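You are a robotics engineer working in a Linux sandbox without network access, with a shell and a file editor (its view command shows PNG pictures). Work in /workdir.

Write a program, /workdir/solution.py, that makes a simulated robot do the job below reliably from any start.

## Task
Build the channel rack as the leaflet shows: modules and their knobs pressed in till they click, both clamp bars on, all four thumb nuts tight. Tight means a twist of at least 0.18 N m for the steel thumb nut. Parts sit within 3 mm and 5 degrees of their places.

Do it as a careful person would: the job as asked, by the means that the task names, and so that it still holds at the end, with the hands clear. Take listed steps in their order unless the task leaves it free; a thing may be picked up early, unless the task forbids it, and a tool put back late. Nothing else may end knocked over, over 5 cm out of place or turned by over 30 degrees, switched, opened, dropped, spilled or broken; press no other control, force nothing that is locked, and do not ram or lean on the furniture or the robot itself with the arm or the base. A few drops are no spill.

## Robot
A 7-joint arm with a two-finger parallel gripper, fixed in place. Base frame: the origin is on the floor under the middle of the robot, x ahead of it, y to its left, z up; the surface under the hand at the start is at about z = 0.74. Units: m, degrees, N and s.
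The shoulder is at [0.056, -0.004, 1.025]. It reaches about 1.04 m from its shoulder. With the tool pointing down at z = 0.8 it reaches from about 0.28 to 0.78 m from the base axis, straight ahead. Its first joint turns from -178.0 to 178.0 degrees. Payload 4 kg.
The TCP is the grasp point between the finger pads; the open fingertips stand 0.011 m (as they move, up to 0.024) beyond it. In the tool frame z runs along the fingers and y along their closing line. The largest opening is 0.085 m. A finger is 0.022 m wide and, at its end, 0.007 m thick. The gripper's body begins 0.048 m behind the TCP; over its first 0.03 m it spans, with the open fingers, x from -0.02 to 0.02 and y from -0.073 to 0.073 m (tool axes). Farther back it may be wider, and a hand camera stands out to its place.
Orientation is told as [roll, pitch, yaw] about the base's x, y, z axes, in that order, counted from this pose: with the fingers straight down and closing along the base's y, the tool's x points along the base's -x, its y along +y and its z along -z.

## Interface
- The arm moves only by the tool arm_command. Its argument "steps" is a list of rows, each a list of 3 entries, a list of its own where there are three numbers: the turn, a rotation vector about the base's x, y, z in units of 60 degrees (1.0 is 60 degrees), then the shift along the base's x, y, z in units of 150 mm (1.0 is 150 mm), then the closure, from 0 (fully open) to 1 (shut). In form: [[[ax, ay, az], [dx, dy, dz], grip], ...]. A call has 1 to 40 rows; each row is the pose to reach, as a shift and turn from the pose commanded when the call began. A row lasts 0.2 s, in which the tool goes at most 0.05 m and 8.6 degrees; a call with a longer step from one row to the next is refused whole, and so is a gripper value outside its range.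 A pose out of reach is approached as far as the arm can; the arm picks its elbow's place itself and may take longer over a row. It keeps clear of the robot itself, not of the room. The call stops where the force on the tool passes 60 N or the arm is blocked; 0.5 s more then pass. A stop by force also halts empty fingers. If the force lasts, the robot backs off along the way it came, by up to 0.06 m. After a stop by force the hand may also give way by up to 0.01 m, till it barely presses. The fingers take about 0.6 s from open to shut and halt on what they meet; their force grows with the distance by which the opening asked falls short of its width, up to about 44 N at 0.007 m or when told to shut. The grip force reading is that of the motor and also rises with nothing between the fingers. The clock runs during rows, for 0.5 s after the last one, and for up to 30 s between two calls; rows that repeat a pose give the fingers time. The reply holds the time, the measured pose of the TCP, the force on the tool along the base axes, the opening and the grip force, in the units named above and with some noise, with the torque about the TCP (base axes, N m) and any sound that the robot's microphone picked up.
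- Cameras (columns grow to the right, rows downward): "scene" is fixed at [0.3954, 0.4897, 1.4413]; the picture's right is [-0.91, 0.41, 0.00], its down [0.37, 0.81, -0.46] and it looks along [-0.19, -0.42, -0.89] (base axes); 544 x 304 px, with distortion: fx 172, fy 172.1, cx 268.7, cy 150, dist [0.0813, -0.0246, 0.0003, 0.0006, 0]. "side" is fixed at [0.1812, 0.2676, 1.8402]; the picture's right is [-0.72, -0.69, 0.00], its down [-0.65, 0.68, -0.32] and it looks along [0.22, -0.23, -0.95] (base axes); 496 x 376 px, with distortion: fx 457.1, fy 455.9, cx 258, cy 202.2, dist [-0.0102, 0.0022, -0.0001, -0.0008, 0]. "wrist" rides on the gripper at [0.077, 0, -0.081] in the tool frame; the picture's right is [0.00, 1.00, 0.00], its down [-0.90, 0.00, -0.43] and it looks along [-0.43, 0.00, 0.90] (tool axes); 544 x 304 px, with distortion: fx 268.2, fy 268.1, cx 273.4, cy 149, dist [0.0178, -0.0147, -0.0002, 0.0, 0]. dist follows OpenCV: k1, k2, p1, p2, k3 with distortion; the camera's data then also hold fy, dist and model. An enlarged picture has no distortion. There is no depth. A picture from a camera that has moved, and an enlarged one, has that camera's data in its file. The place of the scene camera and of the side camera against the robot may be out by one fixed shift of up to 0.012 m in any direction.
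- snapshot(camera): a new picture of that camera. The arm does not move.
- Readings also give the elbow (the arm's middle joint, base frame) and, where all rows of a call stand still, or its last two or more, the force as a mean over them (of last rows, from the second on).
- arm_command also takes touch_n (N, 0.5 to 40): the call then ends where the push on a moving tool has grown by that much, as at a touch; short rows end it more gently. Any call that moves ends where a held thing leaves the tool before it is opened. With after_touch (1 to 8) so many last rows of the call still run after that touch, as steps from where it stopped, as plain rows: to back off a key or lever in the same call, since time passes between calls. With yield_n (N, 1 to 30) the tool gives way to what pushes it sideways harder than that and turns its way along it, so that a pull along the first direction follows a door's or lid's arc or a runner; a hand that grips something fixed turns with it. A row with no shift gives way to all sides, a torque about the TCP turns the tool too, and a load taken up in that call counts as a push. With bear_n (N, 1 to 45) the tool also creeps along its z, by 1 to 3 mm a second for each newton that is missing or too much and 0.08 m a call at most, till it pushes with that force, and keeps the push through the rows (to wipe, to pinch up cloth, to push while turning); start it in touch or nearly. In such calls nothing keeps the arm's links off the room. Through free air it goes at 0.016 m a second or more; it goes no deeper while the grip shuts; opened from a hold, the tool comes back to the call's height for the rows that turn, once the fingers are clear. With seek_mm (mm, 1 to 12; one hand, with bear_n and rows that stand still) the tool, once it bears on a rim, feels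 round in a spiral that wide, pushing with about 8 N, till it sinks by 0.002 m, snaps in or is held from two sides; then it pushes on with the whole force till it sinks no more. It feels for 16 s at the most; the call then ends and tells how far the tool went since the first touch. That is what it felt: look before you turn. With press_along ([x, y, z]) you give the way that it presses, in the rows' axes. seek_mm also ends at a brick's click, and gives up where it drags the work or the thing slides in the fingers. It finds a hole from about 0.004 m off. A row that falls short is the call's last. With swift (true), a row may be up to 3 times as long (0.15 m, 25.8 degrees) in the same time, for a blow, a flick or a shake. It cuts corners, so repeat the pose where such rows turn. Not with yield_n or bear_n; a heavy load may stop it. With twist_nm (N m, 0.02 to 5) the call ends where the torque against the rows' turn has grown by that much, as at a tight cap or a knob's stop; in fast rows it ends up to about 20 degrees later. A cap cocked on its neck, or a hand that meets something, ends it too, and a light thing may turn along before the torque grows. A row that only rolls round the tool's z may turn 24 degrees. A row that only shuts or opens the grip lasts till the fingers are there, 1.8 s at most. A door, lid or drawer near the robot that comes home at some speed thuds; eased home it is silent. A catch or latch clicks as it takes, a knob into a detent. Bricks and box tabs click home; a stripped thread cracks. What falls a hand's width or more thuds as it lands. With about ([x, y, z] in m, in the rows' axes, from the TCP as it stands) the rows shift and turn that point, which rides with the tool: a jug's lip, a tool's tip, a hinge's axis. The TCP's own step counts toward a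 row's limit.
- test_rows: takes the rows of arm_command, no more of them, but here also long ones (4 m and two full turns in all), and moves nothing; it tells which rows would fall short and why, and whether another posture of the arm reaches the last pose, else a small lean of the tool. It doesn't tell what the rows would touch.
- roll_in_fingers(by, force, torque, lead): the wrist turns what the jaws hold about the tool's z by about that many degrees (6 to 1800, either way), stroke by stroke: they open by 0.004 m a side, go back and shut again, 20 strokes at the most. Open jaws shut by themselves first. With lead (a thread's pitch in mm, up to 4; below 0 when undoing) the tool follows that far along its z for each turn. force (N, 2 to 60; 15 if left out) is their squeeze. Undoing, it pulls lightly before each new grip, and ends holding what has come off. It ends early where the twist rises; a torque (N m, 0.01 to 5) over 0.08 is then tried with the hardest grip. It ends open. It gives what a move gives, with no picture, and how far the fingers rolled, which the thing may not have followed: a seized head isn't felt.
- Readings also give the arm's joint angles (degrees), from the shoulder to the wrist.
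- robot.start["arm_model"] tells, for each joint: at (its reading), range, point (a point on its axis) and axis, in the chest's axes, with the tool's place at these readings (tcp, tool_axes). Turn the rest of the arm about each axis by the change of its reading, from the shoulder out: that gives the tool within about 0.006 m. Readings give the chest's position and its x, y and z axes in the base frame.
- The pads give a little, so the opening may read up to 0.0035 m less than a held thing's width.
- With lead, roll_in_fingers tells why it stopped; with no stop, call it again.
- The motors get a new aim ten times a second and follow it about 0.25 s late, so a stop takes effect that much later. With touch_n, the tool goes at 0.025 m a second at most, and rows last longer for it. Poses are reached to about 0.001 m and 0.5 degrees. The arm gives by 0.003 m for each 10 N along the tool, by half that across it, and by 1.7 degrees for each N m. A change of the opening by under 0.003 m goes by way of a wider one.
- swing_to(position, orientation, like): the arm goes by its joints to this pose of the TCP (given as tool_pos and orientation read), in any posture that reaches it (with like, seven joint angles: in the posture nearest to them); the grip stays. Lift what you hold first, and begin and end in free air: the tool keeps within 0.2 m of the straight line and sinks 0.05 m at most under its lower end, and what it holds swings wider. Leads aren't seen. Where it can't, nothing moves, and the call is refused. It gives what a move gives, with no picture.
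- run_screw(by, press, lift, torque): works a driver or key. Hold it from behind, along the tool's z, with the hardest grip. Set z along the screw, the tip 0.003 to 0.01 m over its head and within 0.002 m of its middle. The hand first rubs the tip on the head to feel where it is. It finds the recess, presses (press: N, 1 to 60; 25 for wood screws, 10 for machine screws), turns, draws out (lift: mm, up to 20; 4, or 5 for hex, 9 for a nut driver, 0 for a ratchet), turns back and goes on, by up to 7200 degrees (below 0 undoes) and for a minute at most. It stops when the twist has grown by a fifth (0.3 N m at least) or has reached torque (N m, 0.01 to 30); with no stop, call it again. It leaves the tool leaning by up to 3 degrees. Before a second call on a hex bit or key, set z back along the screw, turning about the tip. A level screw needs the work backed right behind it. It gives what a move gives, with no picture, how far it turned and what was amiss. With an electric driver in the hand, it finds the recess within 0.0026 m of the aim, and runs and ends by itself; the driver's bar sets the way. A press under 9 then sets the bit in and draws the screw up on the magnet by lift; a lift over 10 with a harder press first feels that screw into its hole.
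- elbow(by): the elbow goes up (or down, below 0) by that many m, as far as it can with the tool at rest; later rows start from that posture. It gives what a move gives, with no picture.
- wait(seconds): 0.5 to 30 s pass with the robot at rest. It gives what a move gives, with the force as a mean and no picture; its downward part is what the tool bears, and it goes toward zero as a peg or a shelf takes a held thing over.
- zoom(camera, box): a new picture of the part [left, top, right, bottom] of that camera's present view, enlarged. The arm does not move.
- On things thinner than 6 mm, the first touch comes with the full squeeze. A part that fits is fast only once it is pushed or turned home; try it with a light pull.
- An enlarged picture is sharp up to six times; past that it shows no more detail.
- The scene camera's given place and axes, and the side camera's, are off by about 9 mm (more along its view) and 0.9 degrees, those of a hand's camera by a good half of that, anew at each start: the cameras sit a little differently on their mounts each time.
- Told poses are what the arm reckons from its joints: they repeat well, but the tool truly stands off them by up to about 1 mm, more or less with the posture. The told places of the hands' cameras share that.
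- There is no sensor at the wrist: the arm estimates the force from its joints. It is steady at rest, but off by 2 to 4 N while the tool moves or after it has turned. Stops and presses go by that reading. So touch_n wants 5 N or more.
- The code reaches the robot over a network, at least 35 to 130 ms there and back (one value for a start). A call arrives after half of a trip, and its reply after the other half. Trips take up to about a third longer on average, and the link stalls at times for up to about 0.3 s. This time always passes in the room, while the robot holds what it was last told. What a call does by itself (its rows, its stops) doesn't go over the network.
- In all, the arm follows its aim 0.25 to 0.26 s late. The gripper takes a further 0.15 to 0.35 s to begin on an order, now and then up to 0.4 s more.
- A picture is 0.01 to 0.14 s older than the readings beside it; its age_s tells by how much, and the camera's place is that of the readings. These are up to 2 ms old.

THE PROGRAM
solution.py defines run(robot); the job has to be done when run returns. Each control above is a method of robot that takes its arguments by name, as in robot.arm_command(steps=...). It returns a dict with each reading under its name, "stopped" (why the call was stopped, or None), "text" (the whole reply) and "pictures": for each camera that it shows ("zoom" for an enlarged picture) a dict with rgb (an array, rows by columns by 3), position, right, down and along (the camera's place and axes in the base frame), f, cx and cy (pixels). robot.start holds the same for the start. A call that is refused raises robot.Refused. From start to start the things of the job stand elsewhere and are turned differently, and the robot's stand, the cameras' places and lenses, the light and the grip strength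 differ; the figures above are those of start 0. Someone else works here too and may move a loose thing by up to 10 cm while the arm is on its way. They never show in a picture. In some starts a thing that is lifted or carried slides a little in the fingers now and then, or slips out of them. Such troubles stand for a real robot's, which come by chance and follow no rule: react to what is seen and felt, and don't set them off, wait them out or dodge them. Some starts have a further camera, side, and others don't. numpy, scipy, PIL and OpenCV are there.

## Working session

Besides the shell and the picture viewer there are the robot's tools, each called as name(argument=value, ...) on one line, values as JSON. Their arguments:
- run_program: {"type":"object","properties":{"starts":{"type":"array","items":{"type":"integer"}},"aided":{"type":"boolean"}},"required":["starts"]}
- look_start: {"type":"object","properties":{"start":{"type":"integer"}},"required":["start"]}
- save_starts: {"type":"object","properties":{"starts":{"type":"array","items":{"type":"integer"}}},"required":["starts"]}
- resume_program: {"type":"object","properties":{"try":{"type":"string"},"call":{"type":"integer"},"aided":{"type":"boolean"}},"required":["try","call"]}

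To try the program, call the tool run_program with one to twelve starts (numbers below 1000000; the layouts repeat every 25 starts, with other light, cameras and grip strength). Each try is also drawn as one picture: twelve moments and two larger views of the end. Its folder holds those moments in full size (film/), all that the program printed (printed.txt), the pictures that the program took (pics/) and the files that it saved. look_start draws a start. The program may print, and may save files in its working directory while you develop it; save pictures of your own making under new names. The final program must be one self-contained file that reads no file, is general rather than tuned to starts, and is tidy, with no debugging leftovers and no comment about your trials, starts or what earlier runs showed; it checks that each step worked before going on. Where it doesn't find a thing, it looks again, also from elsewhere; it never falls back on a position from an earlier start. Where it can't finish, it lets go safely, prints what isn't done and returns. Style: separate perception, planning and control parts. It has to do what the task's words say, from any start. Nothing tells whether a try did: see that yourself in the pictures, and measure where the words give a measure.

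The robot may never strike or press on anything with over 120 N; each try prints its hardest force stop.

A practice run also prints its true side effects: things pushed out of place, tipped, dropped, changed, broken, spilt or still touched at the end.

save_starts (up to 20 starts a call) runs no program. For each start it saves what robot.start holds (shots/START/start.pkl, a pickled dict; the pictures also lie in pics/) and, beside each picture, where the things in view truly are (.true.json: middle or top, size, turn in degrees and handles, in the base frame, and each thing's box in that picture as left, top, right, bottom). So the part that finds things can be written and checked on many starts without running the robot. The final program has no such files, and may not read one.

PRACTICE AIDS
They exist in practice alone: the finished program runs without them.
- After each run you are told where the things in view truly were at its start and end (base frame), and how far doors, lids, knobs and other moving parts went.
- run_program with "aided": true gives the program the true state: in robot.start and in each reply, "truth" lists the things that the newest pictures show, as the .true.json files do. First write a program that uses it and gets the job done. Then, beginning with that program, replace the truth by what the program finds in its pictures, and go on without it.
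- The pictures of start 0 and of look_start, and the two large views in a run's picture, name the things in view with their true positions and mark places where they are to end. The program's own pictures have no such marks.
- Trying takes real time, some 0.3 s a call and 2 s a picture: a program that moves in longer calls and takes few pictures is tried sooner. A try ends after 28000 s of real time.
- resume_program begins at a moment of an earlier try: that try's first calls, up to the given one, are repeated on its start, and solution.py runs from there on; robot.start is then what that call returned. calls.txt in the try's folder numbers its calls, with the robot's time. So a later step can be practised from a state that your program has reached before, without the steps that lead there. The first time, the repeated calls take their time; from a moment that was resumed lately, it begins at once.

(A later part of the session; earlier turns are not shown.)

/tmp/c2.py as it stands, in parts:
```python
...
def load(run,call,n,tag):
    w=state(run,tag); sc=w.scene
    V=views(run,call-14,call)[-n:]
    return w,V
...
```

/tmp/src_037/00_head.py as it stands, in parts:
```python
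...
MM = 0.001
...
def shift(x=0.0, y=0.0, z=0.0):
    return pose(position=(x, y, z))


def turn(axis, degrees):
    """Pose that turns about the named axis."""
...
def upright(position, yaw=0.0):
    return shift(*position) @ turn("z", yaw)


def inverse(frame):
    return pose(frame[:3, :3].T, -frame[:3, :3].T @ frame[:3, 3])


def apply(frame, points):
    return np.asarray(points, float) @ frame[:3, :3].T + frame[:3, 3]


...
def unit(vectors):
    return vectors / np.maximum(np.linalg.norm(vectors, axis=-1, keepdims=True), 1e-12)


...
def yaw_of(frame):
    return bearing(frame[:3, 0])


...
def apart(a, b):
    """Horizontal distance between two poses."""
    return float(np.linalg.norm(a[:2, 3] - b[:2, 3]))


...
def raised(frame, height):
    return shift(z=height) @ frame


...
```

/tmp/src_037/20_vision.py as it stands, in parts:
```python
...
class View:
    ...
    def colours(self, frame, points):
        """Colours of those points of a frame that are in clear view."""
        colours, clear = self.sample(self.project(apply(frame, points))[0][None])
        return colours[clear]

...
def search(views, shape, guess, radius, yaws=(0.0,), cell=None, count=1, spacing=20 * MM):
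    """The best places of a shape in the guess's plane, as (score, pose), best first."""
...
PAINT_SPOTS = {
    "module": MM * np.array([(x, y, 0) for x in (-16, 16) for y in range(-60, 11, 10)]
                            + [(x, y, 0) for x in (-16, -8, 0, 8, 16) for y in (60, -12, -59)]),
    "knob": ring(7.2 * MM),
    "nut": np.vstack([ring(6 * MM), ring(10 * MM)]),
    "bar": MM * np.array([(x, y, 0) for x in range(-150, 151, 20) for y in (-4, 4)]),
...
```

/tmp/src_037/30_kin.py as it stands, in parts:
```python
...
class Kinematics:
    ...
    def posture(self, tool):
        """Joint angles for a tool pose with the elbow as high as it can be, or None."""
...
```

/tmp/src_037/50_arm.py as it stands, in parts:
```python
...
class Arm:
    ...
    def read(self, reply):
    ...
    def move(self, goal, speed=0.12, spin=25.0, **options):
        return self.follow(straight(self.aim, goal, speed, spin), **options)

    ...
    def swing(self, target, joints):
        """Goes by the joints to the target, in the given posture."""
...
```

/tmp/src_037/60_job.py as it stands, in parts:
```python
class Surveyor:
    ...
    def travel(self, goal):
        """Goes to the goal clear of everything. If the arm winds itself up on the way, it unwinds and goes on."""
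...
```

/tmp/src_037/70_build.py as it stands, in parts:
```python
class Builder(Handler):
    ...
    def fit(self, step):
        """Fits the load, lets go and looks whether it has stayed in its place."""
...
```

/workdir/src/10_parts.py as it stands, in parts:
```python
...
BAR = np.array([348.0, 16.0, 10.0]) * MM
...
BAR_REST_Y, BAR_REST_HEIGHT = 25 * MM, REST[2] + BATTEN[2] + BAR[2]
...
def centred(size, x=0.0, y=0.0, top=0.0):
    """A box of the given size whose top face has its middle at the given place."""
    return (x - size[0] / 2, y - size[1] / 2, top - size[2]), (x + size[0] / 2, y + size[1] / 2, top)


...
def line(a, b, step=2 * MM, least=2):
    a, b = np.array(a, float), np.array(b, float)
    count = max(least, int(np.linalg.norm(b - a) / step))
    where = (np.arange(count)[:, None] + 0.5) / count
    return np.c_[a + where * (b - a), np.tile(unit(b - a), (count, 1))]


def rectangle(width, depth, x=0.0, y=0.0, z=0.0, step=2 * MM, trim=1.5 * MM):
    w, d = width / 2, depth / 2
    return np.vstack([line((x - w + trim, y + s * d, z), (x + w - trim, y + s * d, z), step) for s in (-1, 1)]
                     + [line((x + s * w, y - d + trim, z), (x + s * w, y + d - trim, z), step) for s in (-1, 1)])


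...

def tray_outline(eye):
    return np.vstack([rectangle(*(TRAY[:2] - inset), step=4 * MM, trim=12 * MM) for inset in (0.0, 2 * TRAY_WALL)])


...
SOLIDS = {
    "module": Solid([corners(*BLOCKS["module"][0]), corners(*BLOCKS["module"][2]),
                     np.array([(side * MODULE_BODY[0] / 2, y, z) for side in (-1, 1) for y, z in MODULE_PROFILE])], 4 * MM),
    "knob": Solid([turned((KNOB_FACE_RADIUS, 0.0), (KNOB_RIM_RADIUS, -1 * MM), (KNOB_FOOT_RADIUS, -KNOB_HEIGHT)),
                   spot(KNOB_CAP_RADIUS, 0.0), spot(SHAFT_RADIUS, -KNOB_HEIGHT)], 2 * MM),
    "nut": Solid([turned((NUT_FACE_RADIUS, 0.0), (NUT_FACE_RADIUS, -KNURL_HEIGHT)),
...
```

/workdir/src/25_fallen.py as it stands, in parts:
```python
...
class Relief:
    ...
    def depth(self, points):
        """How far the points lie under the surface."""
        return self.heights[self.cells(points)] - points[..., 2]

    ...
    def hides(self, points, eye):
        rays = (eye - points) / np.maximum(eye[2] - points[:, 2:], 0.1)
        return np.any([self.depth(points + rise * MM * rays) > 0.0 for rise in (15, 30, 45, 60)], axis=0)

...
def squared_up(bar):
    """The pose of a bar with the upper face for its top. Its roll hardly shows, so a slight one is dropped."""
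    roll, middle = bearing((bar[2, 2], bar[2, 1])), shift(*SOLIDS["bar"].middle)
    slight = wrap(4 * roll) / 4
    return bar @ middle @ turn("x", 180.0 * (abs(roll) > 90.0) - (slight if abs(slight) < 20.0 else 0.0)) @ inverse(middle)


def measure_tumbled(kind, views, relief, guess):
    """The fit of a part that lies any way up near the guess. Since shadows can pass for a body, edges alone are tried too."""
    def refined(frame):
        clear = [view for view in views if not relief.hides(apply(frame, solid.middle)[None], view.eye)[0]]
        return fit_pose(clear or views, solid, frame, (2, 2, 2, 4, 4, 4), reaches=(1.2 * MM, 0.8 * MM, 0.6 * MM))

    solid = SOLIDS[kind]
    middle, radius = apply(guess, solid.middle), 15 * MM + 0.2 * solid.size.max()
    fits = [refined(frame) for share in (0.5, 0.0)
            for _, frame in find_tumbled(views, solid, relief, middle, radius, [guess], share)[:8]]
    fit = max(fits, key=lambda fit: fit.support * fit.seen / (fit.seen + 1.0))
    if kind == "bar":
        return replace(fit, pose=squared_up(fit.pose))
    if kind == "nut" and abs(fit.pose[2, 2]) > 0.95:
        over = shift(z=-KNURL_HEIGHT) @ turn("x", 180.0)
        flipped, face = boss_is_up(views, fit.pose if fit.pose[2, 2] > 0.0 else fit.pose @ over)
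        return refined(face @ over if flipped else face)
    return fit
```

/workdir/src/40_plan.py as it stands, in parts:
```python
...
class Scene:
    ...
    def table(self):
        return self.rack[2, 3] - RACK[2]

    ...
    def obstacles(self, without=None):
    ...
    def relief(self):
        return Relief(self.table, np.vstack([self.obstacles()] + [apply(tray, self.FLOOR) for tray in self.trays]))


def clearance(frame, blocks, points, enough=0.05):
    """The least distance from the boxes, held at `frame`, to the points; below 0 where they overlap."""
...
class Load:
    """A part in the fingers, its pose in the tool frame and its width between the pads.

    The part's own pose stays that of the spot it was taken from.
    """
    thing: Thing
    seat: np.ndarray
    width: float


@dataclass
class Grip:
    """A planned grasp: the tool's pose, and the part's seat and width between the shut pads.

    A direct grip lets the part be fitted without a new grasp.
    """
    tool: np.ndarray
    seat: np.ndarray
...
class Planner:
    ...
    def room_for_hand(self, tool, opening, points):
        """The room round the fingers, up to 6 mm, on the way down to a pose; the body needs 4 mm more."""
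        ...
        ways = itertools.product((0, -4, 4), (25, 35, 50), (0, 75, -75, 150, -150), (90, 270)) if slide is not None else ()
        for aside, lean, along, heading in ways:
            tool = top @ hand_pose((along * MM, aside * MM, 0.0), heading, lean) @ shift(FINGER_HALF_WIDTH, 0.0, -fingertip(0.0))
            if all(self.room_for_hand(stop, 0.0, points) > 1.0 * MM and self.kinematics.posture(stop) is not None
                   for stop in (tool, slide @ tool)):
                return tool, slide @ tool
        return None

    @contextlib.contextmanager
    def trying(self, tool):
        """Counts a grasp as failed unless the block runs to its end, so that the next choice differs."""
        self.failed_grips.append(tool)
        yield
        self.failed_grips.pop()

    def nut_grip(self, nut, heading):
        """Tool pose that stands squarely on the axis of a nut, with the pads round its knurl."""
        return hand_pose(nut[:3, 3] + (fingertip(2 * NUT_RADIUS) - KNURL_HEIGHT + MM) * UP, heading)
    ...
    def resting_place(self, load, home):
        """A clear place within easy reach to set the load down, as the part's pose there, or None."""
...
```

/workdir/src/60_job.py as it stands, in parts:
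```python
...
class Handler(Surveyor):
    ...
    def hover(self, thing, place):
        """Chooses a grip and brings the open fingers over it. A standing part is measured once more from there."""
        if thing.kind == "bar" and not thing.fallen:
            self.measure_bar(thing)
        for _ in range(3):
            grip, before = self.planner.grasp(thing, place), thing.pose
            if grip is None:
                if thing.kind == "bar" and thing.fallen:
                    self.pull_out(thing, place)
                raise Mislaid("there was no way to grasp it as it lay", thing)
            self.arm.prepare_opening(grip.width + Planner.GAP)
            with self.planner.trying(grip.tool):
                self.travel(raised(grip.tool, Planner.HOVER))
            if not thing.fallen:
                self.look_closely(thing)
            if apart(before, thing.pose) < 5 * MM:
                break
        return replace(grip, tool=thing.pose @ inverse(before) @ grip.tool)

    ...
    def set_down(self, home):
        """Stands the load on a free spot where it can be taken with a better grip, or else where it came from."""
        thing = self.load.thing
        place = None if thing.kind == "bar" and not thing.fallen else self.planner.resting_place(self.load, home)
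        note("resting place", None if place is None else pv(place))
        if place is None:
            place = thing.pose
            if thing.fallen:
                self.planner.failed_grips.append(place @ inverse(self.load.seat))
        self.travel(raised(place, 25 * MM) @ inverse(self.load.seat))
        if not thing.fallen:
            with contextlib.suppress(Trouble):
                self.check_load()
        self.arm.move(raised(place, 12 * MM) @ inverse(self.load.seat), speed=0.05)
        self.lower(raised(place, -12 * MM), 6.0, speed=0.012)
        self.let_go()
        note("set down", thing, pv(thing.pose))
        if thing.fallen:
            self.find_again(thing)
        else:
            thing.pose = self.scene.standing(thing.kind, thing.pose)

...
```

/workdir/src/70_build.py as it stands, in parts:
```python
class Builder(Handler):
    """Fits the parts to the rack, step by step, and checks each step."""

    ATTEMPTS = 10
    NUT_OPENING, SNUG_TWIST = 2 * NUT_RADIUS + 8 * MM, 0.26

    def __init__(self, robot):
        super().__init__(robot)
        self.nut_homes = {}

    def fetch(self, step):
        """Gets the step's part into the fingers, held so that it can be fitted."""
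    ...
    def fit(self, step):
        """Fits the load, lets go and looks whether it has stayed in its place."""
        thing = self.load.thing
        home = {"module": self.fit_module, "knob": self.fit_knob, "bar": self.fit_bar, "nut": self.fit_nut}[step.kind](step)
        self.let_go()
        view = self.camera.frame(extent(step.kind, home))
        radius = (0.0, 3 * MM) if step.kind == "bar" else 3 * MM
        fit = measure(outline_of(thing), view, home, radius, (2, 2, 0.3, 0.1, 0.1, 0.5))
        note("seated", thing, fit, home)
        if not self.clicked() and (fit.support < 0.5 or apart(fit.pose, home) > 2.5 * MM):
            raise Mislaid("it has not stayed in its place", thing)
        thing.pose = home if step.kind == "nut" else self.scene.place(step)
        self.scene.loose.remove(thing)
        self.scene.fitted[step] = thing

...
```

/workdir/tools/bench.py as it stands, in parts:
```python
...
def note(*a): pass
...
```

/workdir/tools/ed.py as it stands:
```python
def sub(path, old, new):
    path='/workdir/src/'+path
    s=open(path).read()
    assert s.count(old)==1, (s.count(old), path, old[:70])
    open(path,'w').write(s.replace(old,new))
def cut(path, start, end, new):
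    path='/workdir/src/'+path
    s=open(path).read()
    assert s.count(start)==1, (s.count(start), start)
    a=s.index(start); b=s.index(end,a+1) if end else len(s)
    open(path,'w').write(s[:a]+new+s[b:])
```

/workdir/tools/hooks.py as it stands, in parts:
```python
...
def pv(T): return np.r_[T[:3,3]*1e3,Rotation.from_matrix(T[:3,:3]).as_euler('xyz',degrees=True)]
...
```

```bash
cd /workdir && python3 - <<'E'
exec(open('/workdir/tools/ed.py').read())
sub('10_parts.py','''def tray_outline(eye):''','''def bar_side_outline(eye):
    ends = [line((s * BAR[0] / 2, -4 * MM, 0), (s * BAR[0] / 2, 4 * MM, 0), least=24) for s in (-1, 1)]
    return np.vstack([rectangle(BAR[0], BAR[2], step=5 * MM)] + ends)


def tray_outline(eye):''')
sub('25_fallen.py','''def measure_tumbled(''','''def lying_on_table(views, relief, bar):
    """The pose of a bar near the given one that lies flat or on edge on the bare table, or None.

    The sides of the metal mirror what is round it, so the upper face alone is matched.
    """
    middle, found = apply(bar, SOLIDS["bar"].middle), []
    view = max(views, key=lambda view: (not relief.hides(middle[None], view.eye)[0],
                                        len(view.colours(bar, 1.2 * PAINT_SPOTS["bar"])), unit(view.eye - middle)[2]))
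    for shape, height, roll in ((bar_outline, BAR[2], 0.0), (bar_side_outline, BAR[1], 90.0)):
        near = upright((*middle[:2], relief.table + height), yaw_of(bar))
        score, top = search([view], shape, near, (60 * MM, 14 * MM), np.arange(-2.0, 2.1, 0.4), MM)[0]
        if score > 0.68 and relief.depth(apply(top, PAINT_SPOTS["bar"] * (1, 0.5, 1))).max() < MM - height:
            found.append((score, top @ shift(z=-height / 2) @ turn("x", roll) @ shift(*-SOLIDS["bar"].middle)))
    return max(found, key=lambda option: option[0])[1] if found else None


def measure_tumbled(''')
sub('25_fallen.py','''        return replace(fit, pose=squared_up(fit.pose))
''','''        lying = lying_on_table(views, relief, fit.pose)
        return replace(fit, pose=squared_up(fit.pose) if lying is None else lying)
''')
sub('40_plan.py','''    thing: Thing
    seat: np.ndarray
    width: float


@dataclass
class Grip''','''    thing: Thing
    seat: np.ndarray
    width: float

    @property
    def trails(self):
        """Whether it is a bar that is held by one end, so that the other stays on the table."""
        return abs(inverse(self.seat)[0, 3]) > BAR[0] / 3


@dataclass
class Grip''')
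sub('40_plan.py','''    @contextlib.contextmanager
''','''    def swing(self, load):
        """The pose of a trailing bar once it is swung about its far end, out of its gap and onto its rest; or as it lay."""
        bar, points = load.thing, self.scene.obstacles(load.thing)
        end = np.sign(inverse(load.seat)[0, 3]) * BAR[0] / 2
        pivot, held_half = apply(bar.pose, (-end, 0.0, 0.0)), [centred(BAR * (0.5, 1, 1), end / 2)]
        for angle in (15.0, -15.0, 11.0, -11.0, 7.0, -7.0):
            place = raised(upright(pivot, angle) @ shift(*-pivot) @ bar.pose, BAR_REST_HEIGHT - BAR[2])
            tool = raised(place, 4 * MM) @ inverse(load.seat)
            if (clearance(raised(place, 12 * MM), held_half, points) > 6 * MM and self.kinematics.posture(tool) is not None
                    and self.room_for_hand(tool, load.width + 9 * MM, points) > 1.0 * MM):
                return place
        return bar.pose

    @contextlib.contextmanager
''')
cut('60_job.py','''        thing = self.load.thing
        place = None if''','''        if not thing.fallen:
            with contextlib''','''        load, thing = self.load, self.load.thing
        if load.trails:
            place = self.planner.swing(load)
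            for frame in (thing.pose, place):
                self.arm.move(raised(frame, 0.1) @ inverse(load.seat), speed=0.06)
        else:
            place = None if thing.kind == "bar" and not thing.fallen else self.planner.resting_place(load, home)
            place = thing.pose if place is None else place
            self.travel(raised(place, 25 * MM) @ inverse(load.seat))
        note("resting place", place is thing.pose, pv(inverse(self.scene.rack) @ place))
        if thing.fallen and place is thing.pose:
            self.planner.failed_grips.append(place @ inverse(load.seat))
''')
sub('70_build.py','apart(fit.pose, home) > 2.5 * MM','apart(fit.pose, home) > 4 * MM')
sub('70_build.py','ATTEMPTS = 10','ATTEMPTS = 14')
E
grep -n "def set_down" -A28 src/60_job.py; cat exp12.py | head -70
```

```text
388:    def set_down(self, home):
389-        """Stands the load on a free spot where it can be taken with a better grip, or else where it came from."""
390-        load, thing = self.load, self.load.thing
391-        if load.trails:
392-            place = self.planner.swing(load)
393-            for frame in (thing.pose, place):
394-                self.arm.move(raised(frame, 0.1) @ inverse(load.seat), speed=0.06)
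395-        else:
396-            place = None if thing.kind == "bar" and not thing.fallen else self.planner.resting_place(load, home)
397-            place = thing.pose if place is None else place
398-            self.travel(raised(place, 25 * MM) @ inverse(load.seat))
399-        note("resting place", place is thing.pose, pv(inverse(self.scene.rack) @ place))
400-        if thing.fallen and place is thing.pose:
401-            self.planner.failed_grips.append(place @ inverse(load.seat))
402-        if not thing.fallen:
403-            with contextlib.suppress(Trouble):
404-                self.check_load()
405-        self.arm.move(raised(place, 12 * MM) @ inverse(self.load.seat), speed=0.05)
406-        self.lower(raised(place, -12 * MM), 6.0, speed=0.012)
407-        self.let_go()
408-        note("set down", thing, pv(thing.pose))
409-        if thing.fallen:
410-            self.find_again(thing)
411-        else:
412-            thing.pose = self.scene.standing(thing.kind, thing.pose)
413-
414-    def back_off(self):
415-        """Draws the hand straight up from whatever it was doing; empty fingers open first."""
416-        arm = self.arm


_sg=standing_grasps
def forced(cond):
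    def g(thing,az):
        for cost,grip in _sg(thing,az):
            lean=np.degrees(np.arctan2(grip.seat[0,2],-grip.seat[2,2]))
            if cond(lean,grip): yield cost/3,grip
    return g
def topple(w,step,angle,height,cond):
    global standing_grasps
    sc,arm=w.scene,w.arm
    th=w.locate(step); standing_grasps=forced(cond)
    try: w.pick(th,sc.place(step))
    finally: standing_grasps=_sg
    seat=w.load.seat; pts=sc.obstacles(th); V=SOLIDS[th.kind].vertices
    places=sorted(w.planner.free_places(w.load),key=lambda o:o[0])
    for _,place in places:
        T=place@inverse(seat)@turn('y',angle)@seat
        T=shift(*(place[:2,3]-apply(T,SOLIDS[th.kind].middle)[:2]))@T
        T=raised(T,sc.surface(T)+height-apply(T,V)[:,2].min()); tool=T@inverse(seat)
        tool=raised(tool,max(0,sc.surface(T)+.003-bottom(tool,hand_blocks(.06))))
        if clearance(tool@seat,BLOCKS[th.kind],pts)>.004 and clearance(raised(tool@seat,-height),BLOCKS[th.kind],pts)>.004 and clearance(tool,hand_blocks(.06),pts)>.008 and all(w.kinematics.at_ease(raised(tool,h)) for h in (0,.08)): break
    else: raise Trouble('no topple place')
    w.travel(raised(tool,.04)); arm.move(tool,speed=.05)
    th.pose=arm.pose@seat
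    arm.set_opening(0.06); arm.rest(1.0); w.load=None; arm.move(raised(arm.aim,.08))
    return th
def truth(step): return [(np.round(np.array(t['centre'])*1e3).tolist(),t.get('tilt')) for t in DEV.reply.get('truth',[]) if step.colour in t['name'] and step.kind in t['name'] and (t.get('tilt') or step.kind=='bar')]
def rescue(w,step,n,flip=False):
    sc=w.scene
    for k in range(6):
        c=[t for t in sc.loose if t.fallen]
        log('TRUTH',truth(step))
        if not c: break
        if flip and tilt_of(c[0].pose)>60 and tilt_of(c[0].pose)<120:
            m=SOLIDS[step.kind].middle; c[0].pose=c[0].pose@shift(*m)@turn('x',180)@shift(*-m); flip=False; log('FLIP')
        save(w,f'fallen{n}_{k}')
        try:
            w.pick(c[0],sc.place(step)); w.set_down(sc.place(step))
        except Trouble as e:
            log('TROUBLE',step,e); w.recover(step,e,1)
    c=[t for t in sc.loose if t.fallen]
    log('RESULT',step,'missing' if sc.unaccounted(step.kind) else 'fallen' if c else 'ok',k)
    return c
def run(robot):
  try:
    w=Builder(Tap(robot)); w.explore(); sc=w.scene; arm=w.arm; save(w,'survey')
    rng=np.random.default_rng(int(abs(sc.rack[0,3])*1e4))
    def steps(kind): return [s for s in STEPS if s.kind==kind]
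    back=lambda l,g: abs(l-BACK)<6
    side=lambda l,g: abs(l-BACK)<6 and g.width>.02
    end=lambda l,g: abs(l-BACK)<6 and g.width<.02
    todo=[(steps('nut')[0],85,.001,back,False),(steps('knob')[0],80,.001,back,True),(steps('module')[0],70,.002,side,False),
          (steps('nut')[1],85,.001,back,True),(steps('module')[1],75,.07,end,False),(steps('knob')[1],70,.09,back,False),(steps('nut')[2],75,.09,back,False),(steps('bar')[0],0,0,None,False)]
    for n,(step,angle,height,cond,flip) in enumerate(todo):
      try:
        if step.kind=='bar':
            th=w.locate(step); w.pick(th,sc.place(step))
            place=sc.rack@upright((rng.uniform(-.03,.03),rng.uniform(-.16,-.11),.02),rng.uniform(-8,8))
            if abs(wrap(yaw_of(place@inverse(w.load.seat))-yaw_of(arm.aim)))>90: place=place@turn('z',180)
            w.travel(raised(place,.03)@inverse(w.load.seat)); arm.move(arm.aim@turn('x',rng.uniform(-25,25)))
            th.pose=arm.pose@w.load.seat
            arm.set_opening(0.06); arm.rest(1.0); w.load=None; arm.move(raised(arm.aim,.06))
        else: th=topple(w,step,SIGN*angle,height,cond)
        log('DROP',step,pv(th.pose).round(),round(tilt_of(th.pose)))
        save(w,f'drop{n}')
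        w.find_again(th)
        left=rescue(w,step,n,flip)
        if left or sc.unaccounted(step.kind):
```

```bash
cd /workdir; ls; wc -l src/*; cat mk.sh; cat exp12.py; cat main.py
```

```text
__pycache__
exp1.py
exp10.py
exp11.py
exp12.py
exp13.py
exp2.py
exp3.py
exp4.py
exp5.py
exp6.py
exp7.py
exp8.py
exp9.py
main.py
mk.sh
pics
runs
shots
solution.py
src
start0
tools
view
   105 src/00_head.py
   367 src/10_parts.py
   496 src/20_vision.py
   234 src/25_fallen.py
   115 src/30_kin.py
   528 src/40_plan.py
   167 src/50_arm.py
   421 src/60_job.py
   253 src/70_build.py
  2686 total
#!/bin/bash
# usage: mk.sh experiment.py [state.pkl]
cat src/*.py tools/hooks.py > solution.py
if [ -n "$2" ]; then python3 - "$2" >> solution.py <<'P'
import sys,base64,pickle
b=open(sys.argv[1],'rb').read(); print('STATE=pickle.loads(base64.b64decode(%r))'%base64.b64encode(b)); print('resume at call',pickle.loads(b)['calls'],file=sys.stderr)
P
fi
cat $1 >> solution.py; python3 -m py_compile solution.py


_sg=standing_grasps
def forced(cond):
    def g(thing,az):
        for cost,grip in _sg(thing,az):
            lean=np.degrees(np.arctan2(grip.seat[0,2],-grip.seat[2,2]))
            if cond(lean,grip): yield cost/3,grip
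    return g
def topple(w,step,angle,height,cond):
    global standing_grasps
    sc,arm=w.scene,w.arm
    th=w.locate(step); standing_grasps=forced(cond)
    try: w.pick(th,sc.place(step))
    finally: standing_grasps=_sg
    seat=w.load.seat; pts=sc.obstacles(th); V=SOLIDS[th.kind].vertices
    places=sorted(w.planner.free_places(w.load),key=lambda o:o[0])
    for _,place in places:
        T=place@inverse(seat)@turn('y',angle)@seat
        T=shift(*(place[:2,3]-apply(T,SOLIDS[th.kind].middle)[:2]))@T
        T=raised(T,sc.surface(T)+height-apply(T,V)[:,2].min()); tool=T@inverse(seat)
        tool=raised(tool,max(0,sc.surface(T)+.003-bottom(tool,hand_blocks(.06))))
        if clearance(tool@seat,BLOCKS[th.kind],pts)>.004 and clearance(raised(tool@seat,-height),BLOCKS[th.kind],pts)>.004 and clearance(tool,hand_blocks(.06),pts)>.008 and all(w.kinematics.at_ease(raised(tool,h)) for h in (0,.08)): break
    else: raise Trouble('no topple place')
    w.travel(raised(tool,.04)); arm.move(tool,speed=.05)
    th.pose=arm.pose@seat
    arm.set_opening(0.06); arm.rest(1.0); w.load=None; arm.move(raised(arm.aim,.08))
    return th
def truth(step): return [(np.round(np.array(t['centre'])*1e3).tolist(),t.get('tilt')) for t in DEV.reply.get('truth',[]) if step.colour in t['name'] and step.kind in t['name'] and (t.get('tilt') or step.kind=='bar')]
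def rescue(w,step,n,flip=False):
    sc=w.scene
    for k in range(6):
        c=[t for t in sc.loose if t.fallen]
        log('TRUTH',truth(step))
        if not c: break
        if flip and tilt_of(c[0].pose)>60 and tilt_of(c[0].pose)<120:
            m=SOLIDS[step.kind].middle; c[0].pose=c[0].pose@shift(*m)@turn('x',180)@shift(*-m); flip=False; log('FLIP')
        save(w,f'fallen{n}_{k}')
        try:
            w.pick(c[0],sc.place(step)); w.set_down(sc.place(step))
        except Trouble as e:
            log('TROUBLE',step,e); w.recover(step,e,1)
    c=[t for t in sc.loose if t.fallen]
    log('RESULT',step,'missing' if sc.unaccounted(step.kind) else 'fallen' if c else 'ok',k)
    return c
def run(robot):
  try:
    w=Builder(Tap(robot)); w.explore(); sc=w.scene; arm=w.arm; save(w,'survey')
    rng=np.random.default_rng(int(abs(sc.rack[0,3])*1e4))
    def steps(kind): return [s for s in STEPS if s.kind==kind]
    back=lambda l,g: abs(l-BACK)<6
    side=lambda l,g: abs(l-BACK)<6 and g.width>.02
    end=lambda l,g: abs(l-BACK)<6 and g.width<.02
    todo=[(steps('nut')[0],85,.001,back,False),(steps('knob')[0],80,.001,back,True),(steps('module')[0],70,.002,side,False),
          (steps('nut')[1],85,.001,back,True),(steps('module')[1],75,.07,end,False),(steps('knob')[1],70,.09,back,False),(steps('nut')[2],75,.09,back,False),(steps('bar')[0],0,0,None,False)]
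    for n,(step,angle,height,cond,flip) in enumerate(todo):
      try:
        if step.kind=='bar':
            th=w.locate(step); w.pick(th,sc.place(step))
            place=sc.rack@upright((rng.uniform(-.03,.03),rng.uniform(-.16,-.11),.02),rng.uniform(-8,8))
            if abs(wrap(yaw_of(place@inverse(w.load.seat))-yaw_of(arm.aim)))>90: place=place@turn('z',180)
            w.travel(raised(place,.03)@inverse(w.load.seat)); arm.move(arm.aim@turn('x',rng.uniform(-25,25)))
            th.pose=arm.pose@w.load.seat
            arm.set_opening(0.06); arm.rest(1.0); w.load=None; arm.move(raised(arm.aim,.06))
        else: th=topple(w,step,SIGN*angle,height,cond)
        log('DROP',step,pv(th.pose).round(),round(tilt_of(th.pose)))
        save(w,f'drop{n}')
        w.find_again(th)
        left=rescue(w,step,n,flip)
        if left or sc.unaccounted(step.kind):
            for t in left: t.fallen=False; t.kind=t.kind
      except (Trouble,Impasse) as e:
        log('TROUBLE',step,e)
        with contextlib.suppress(Trouble):
            if w.holding(): w.set_down(sc.place(step))
        w.load=None; w.back_off()
    w.withdraw()
  except Exception as e:
    log(traceback.format_exc()); print(repr(e))
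BACK,SIGN=-28,1


_run=run
def run(robot):
    try: _run(Tap(robot))
    except Exception as e: log(traceback.format_exc()); print(repr(e))
```

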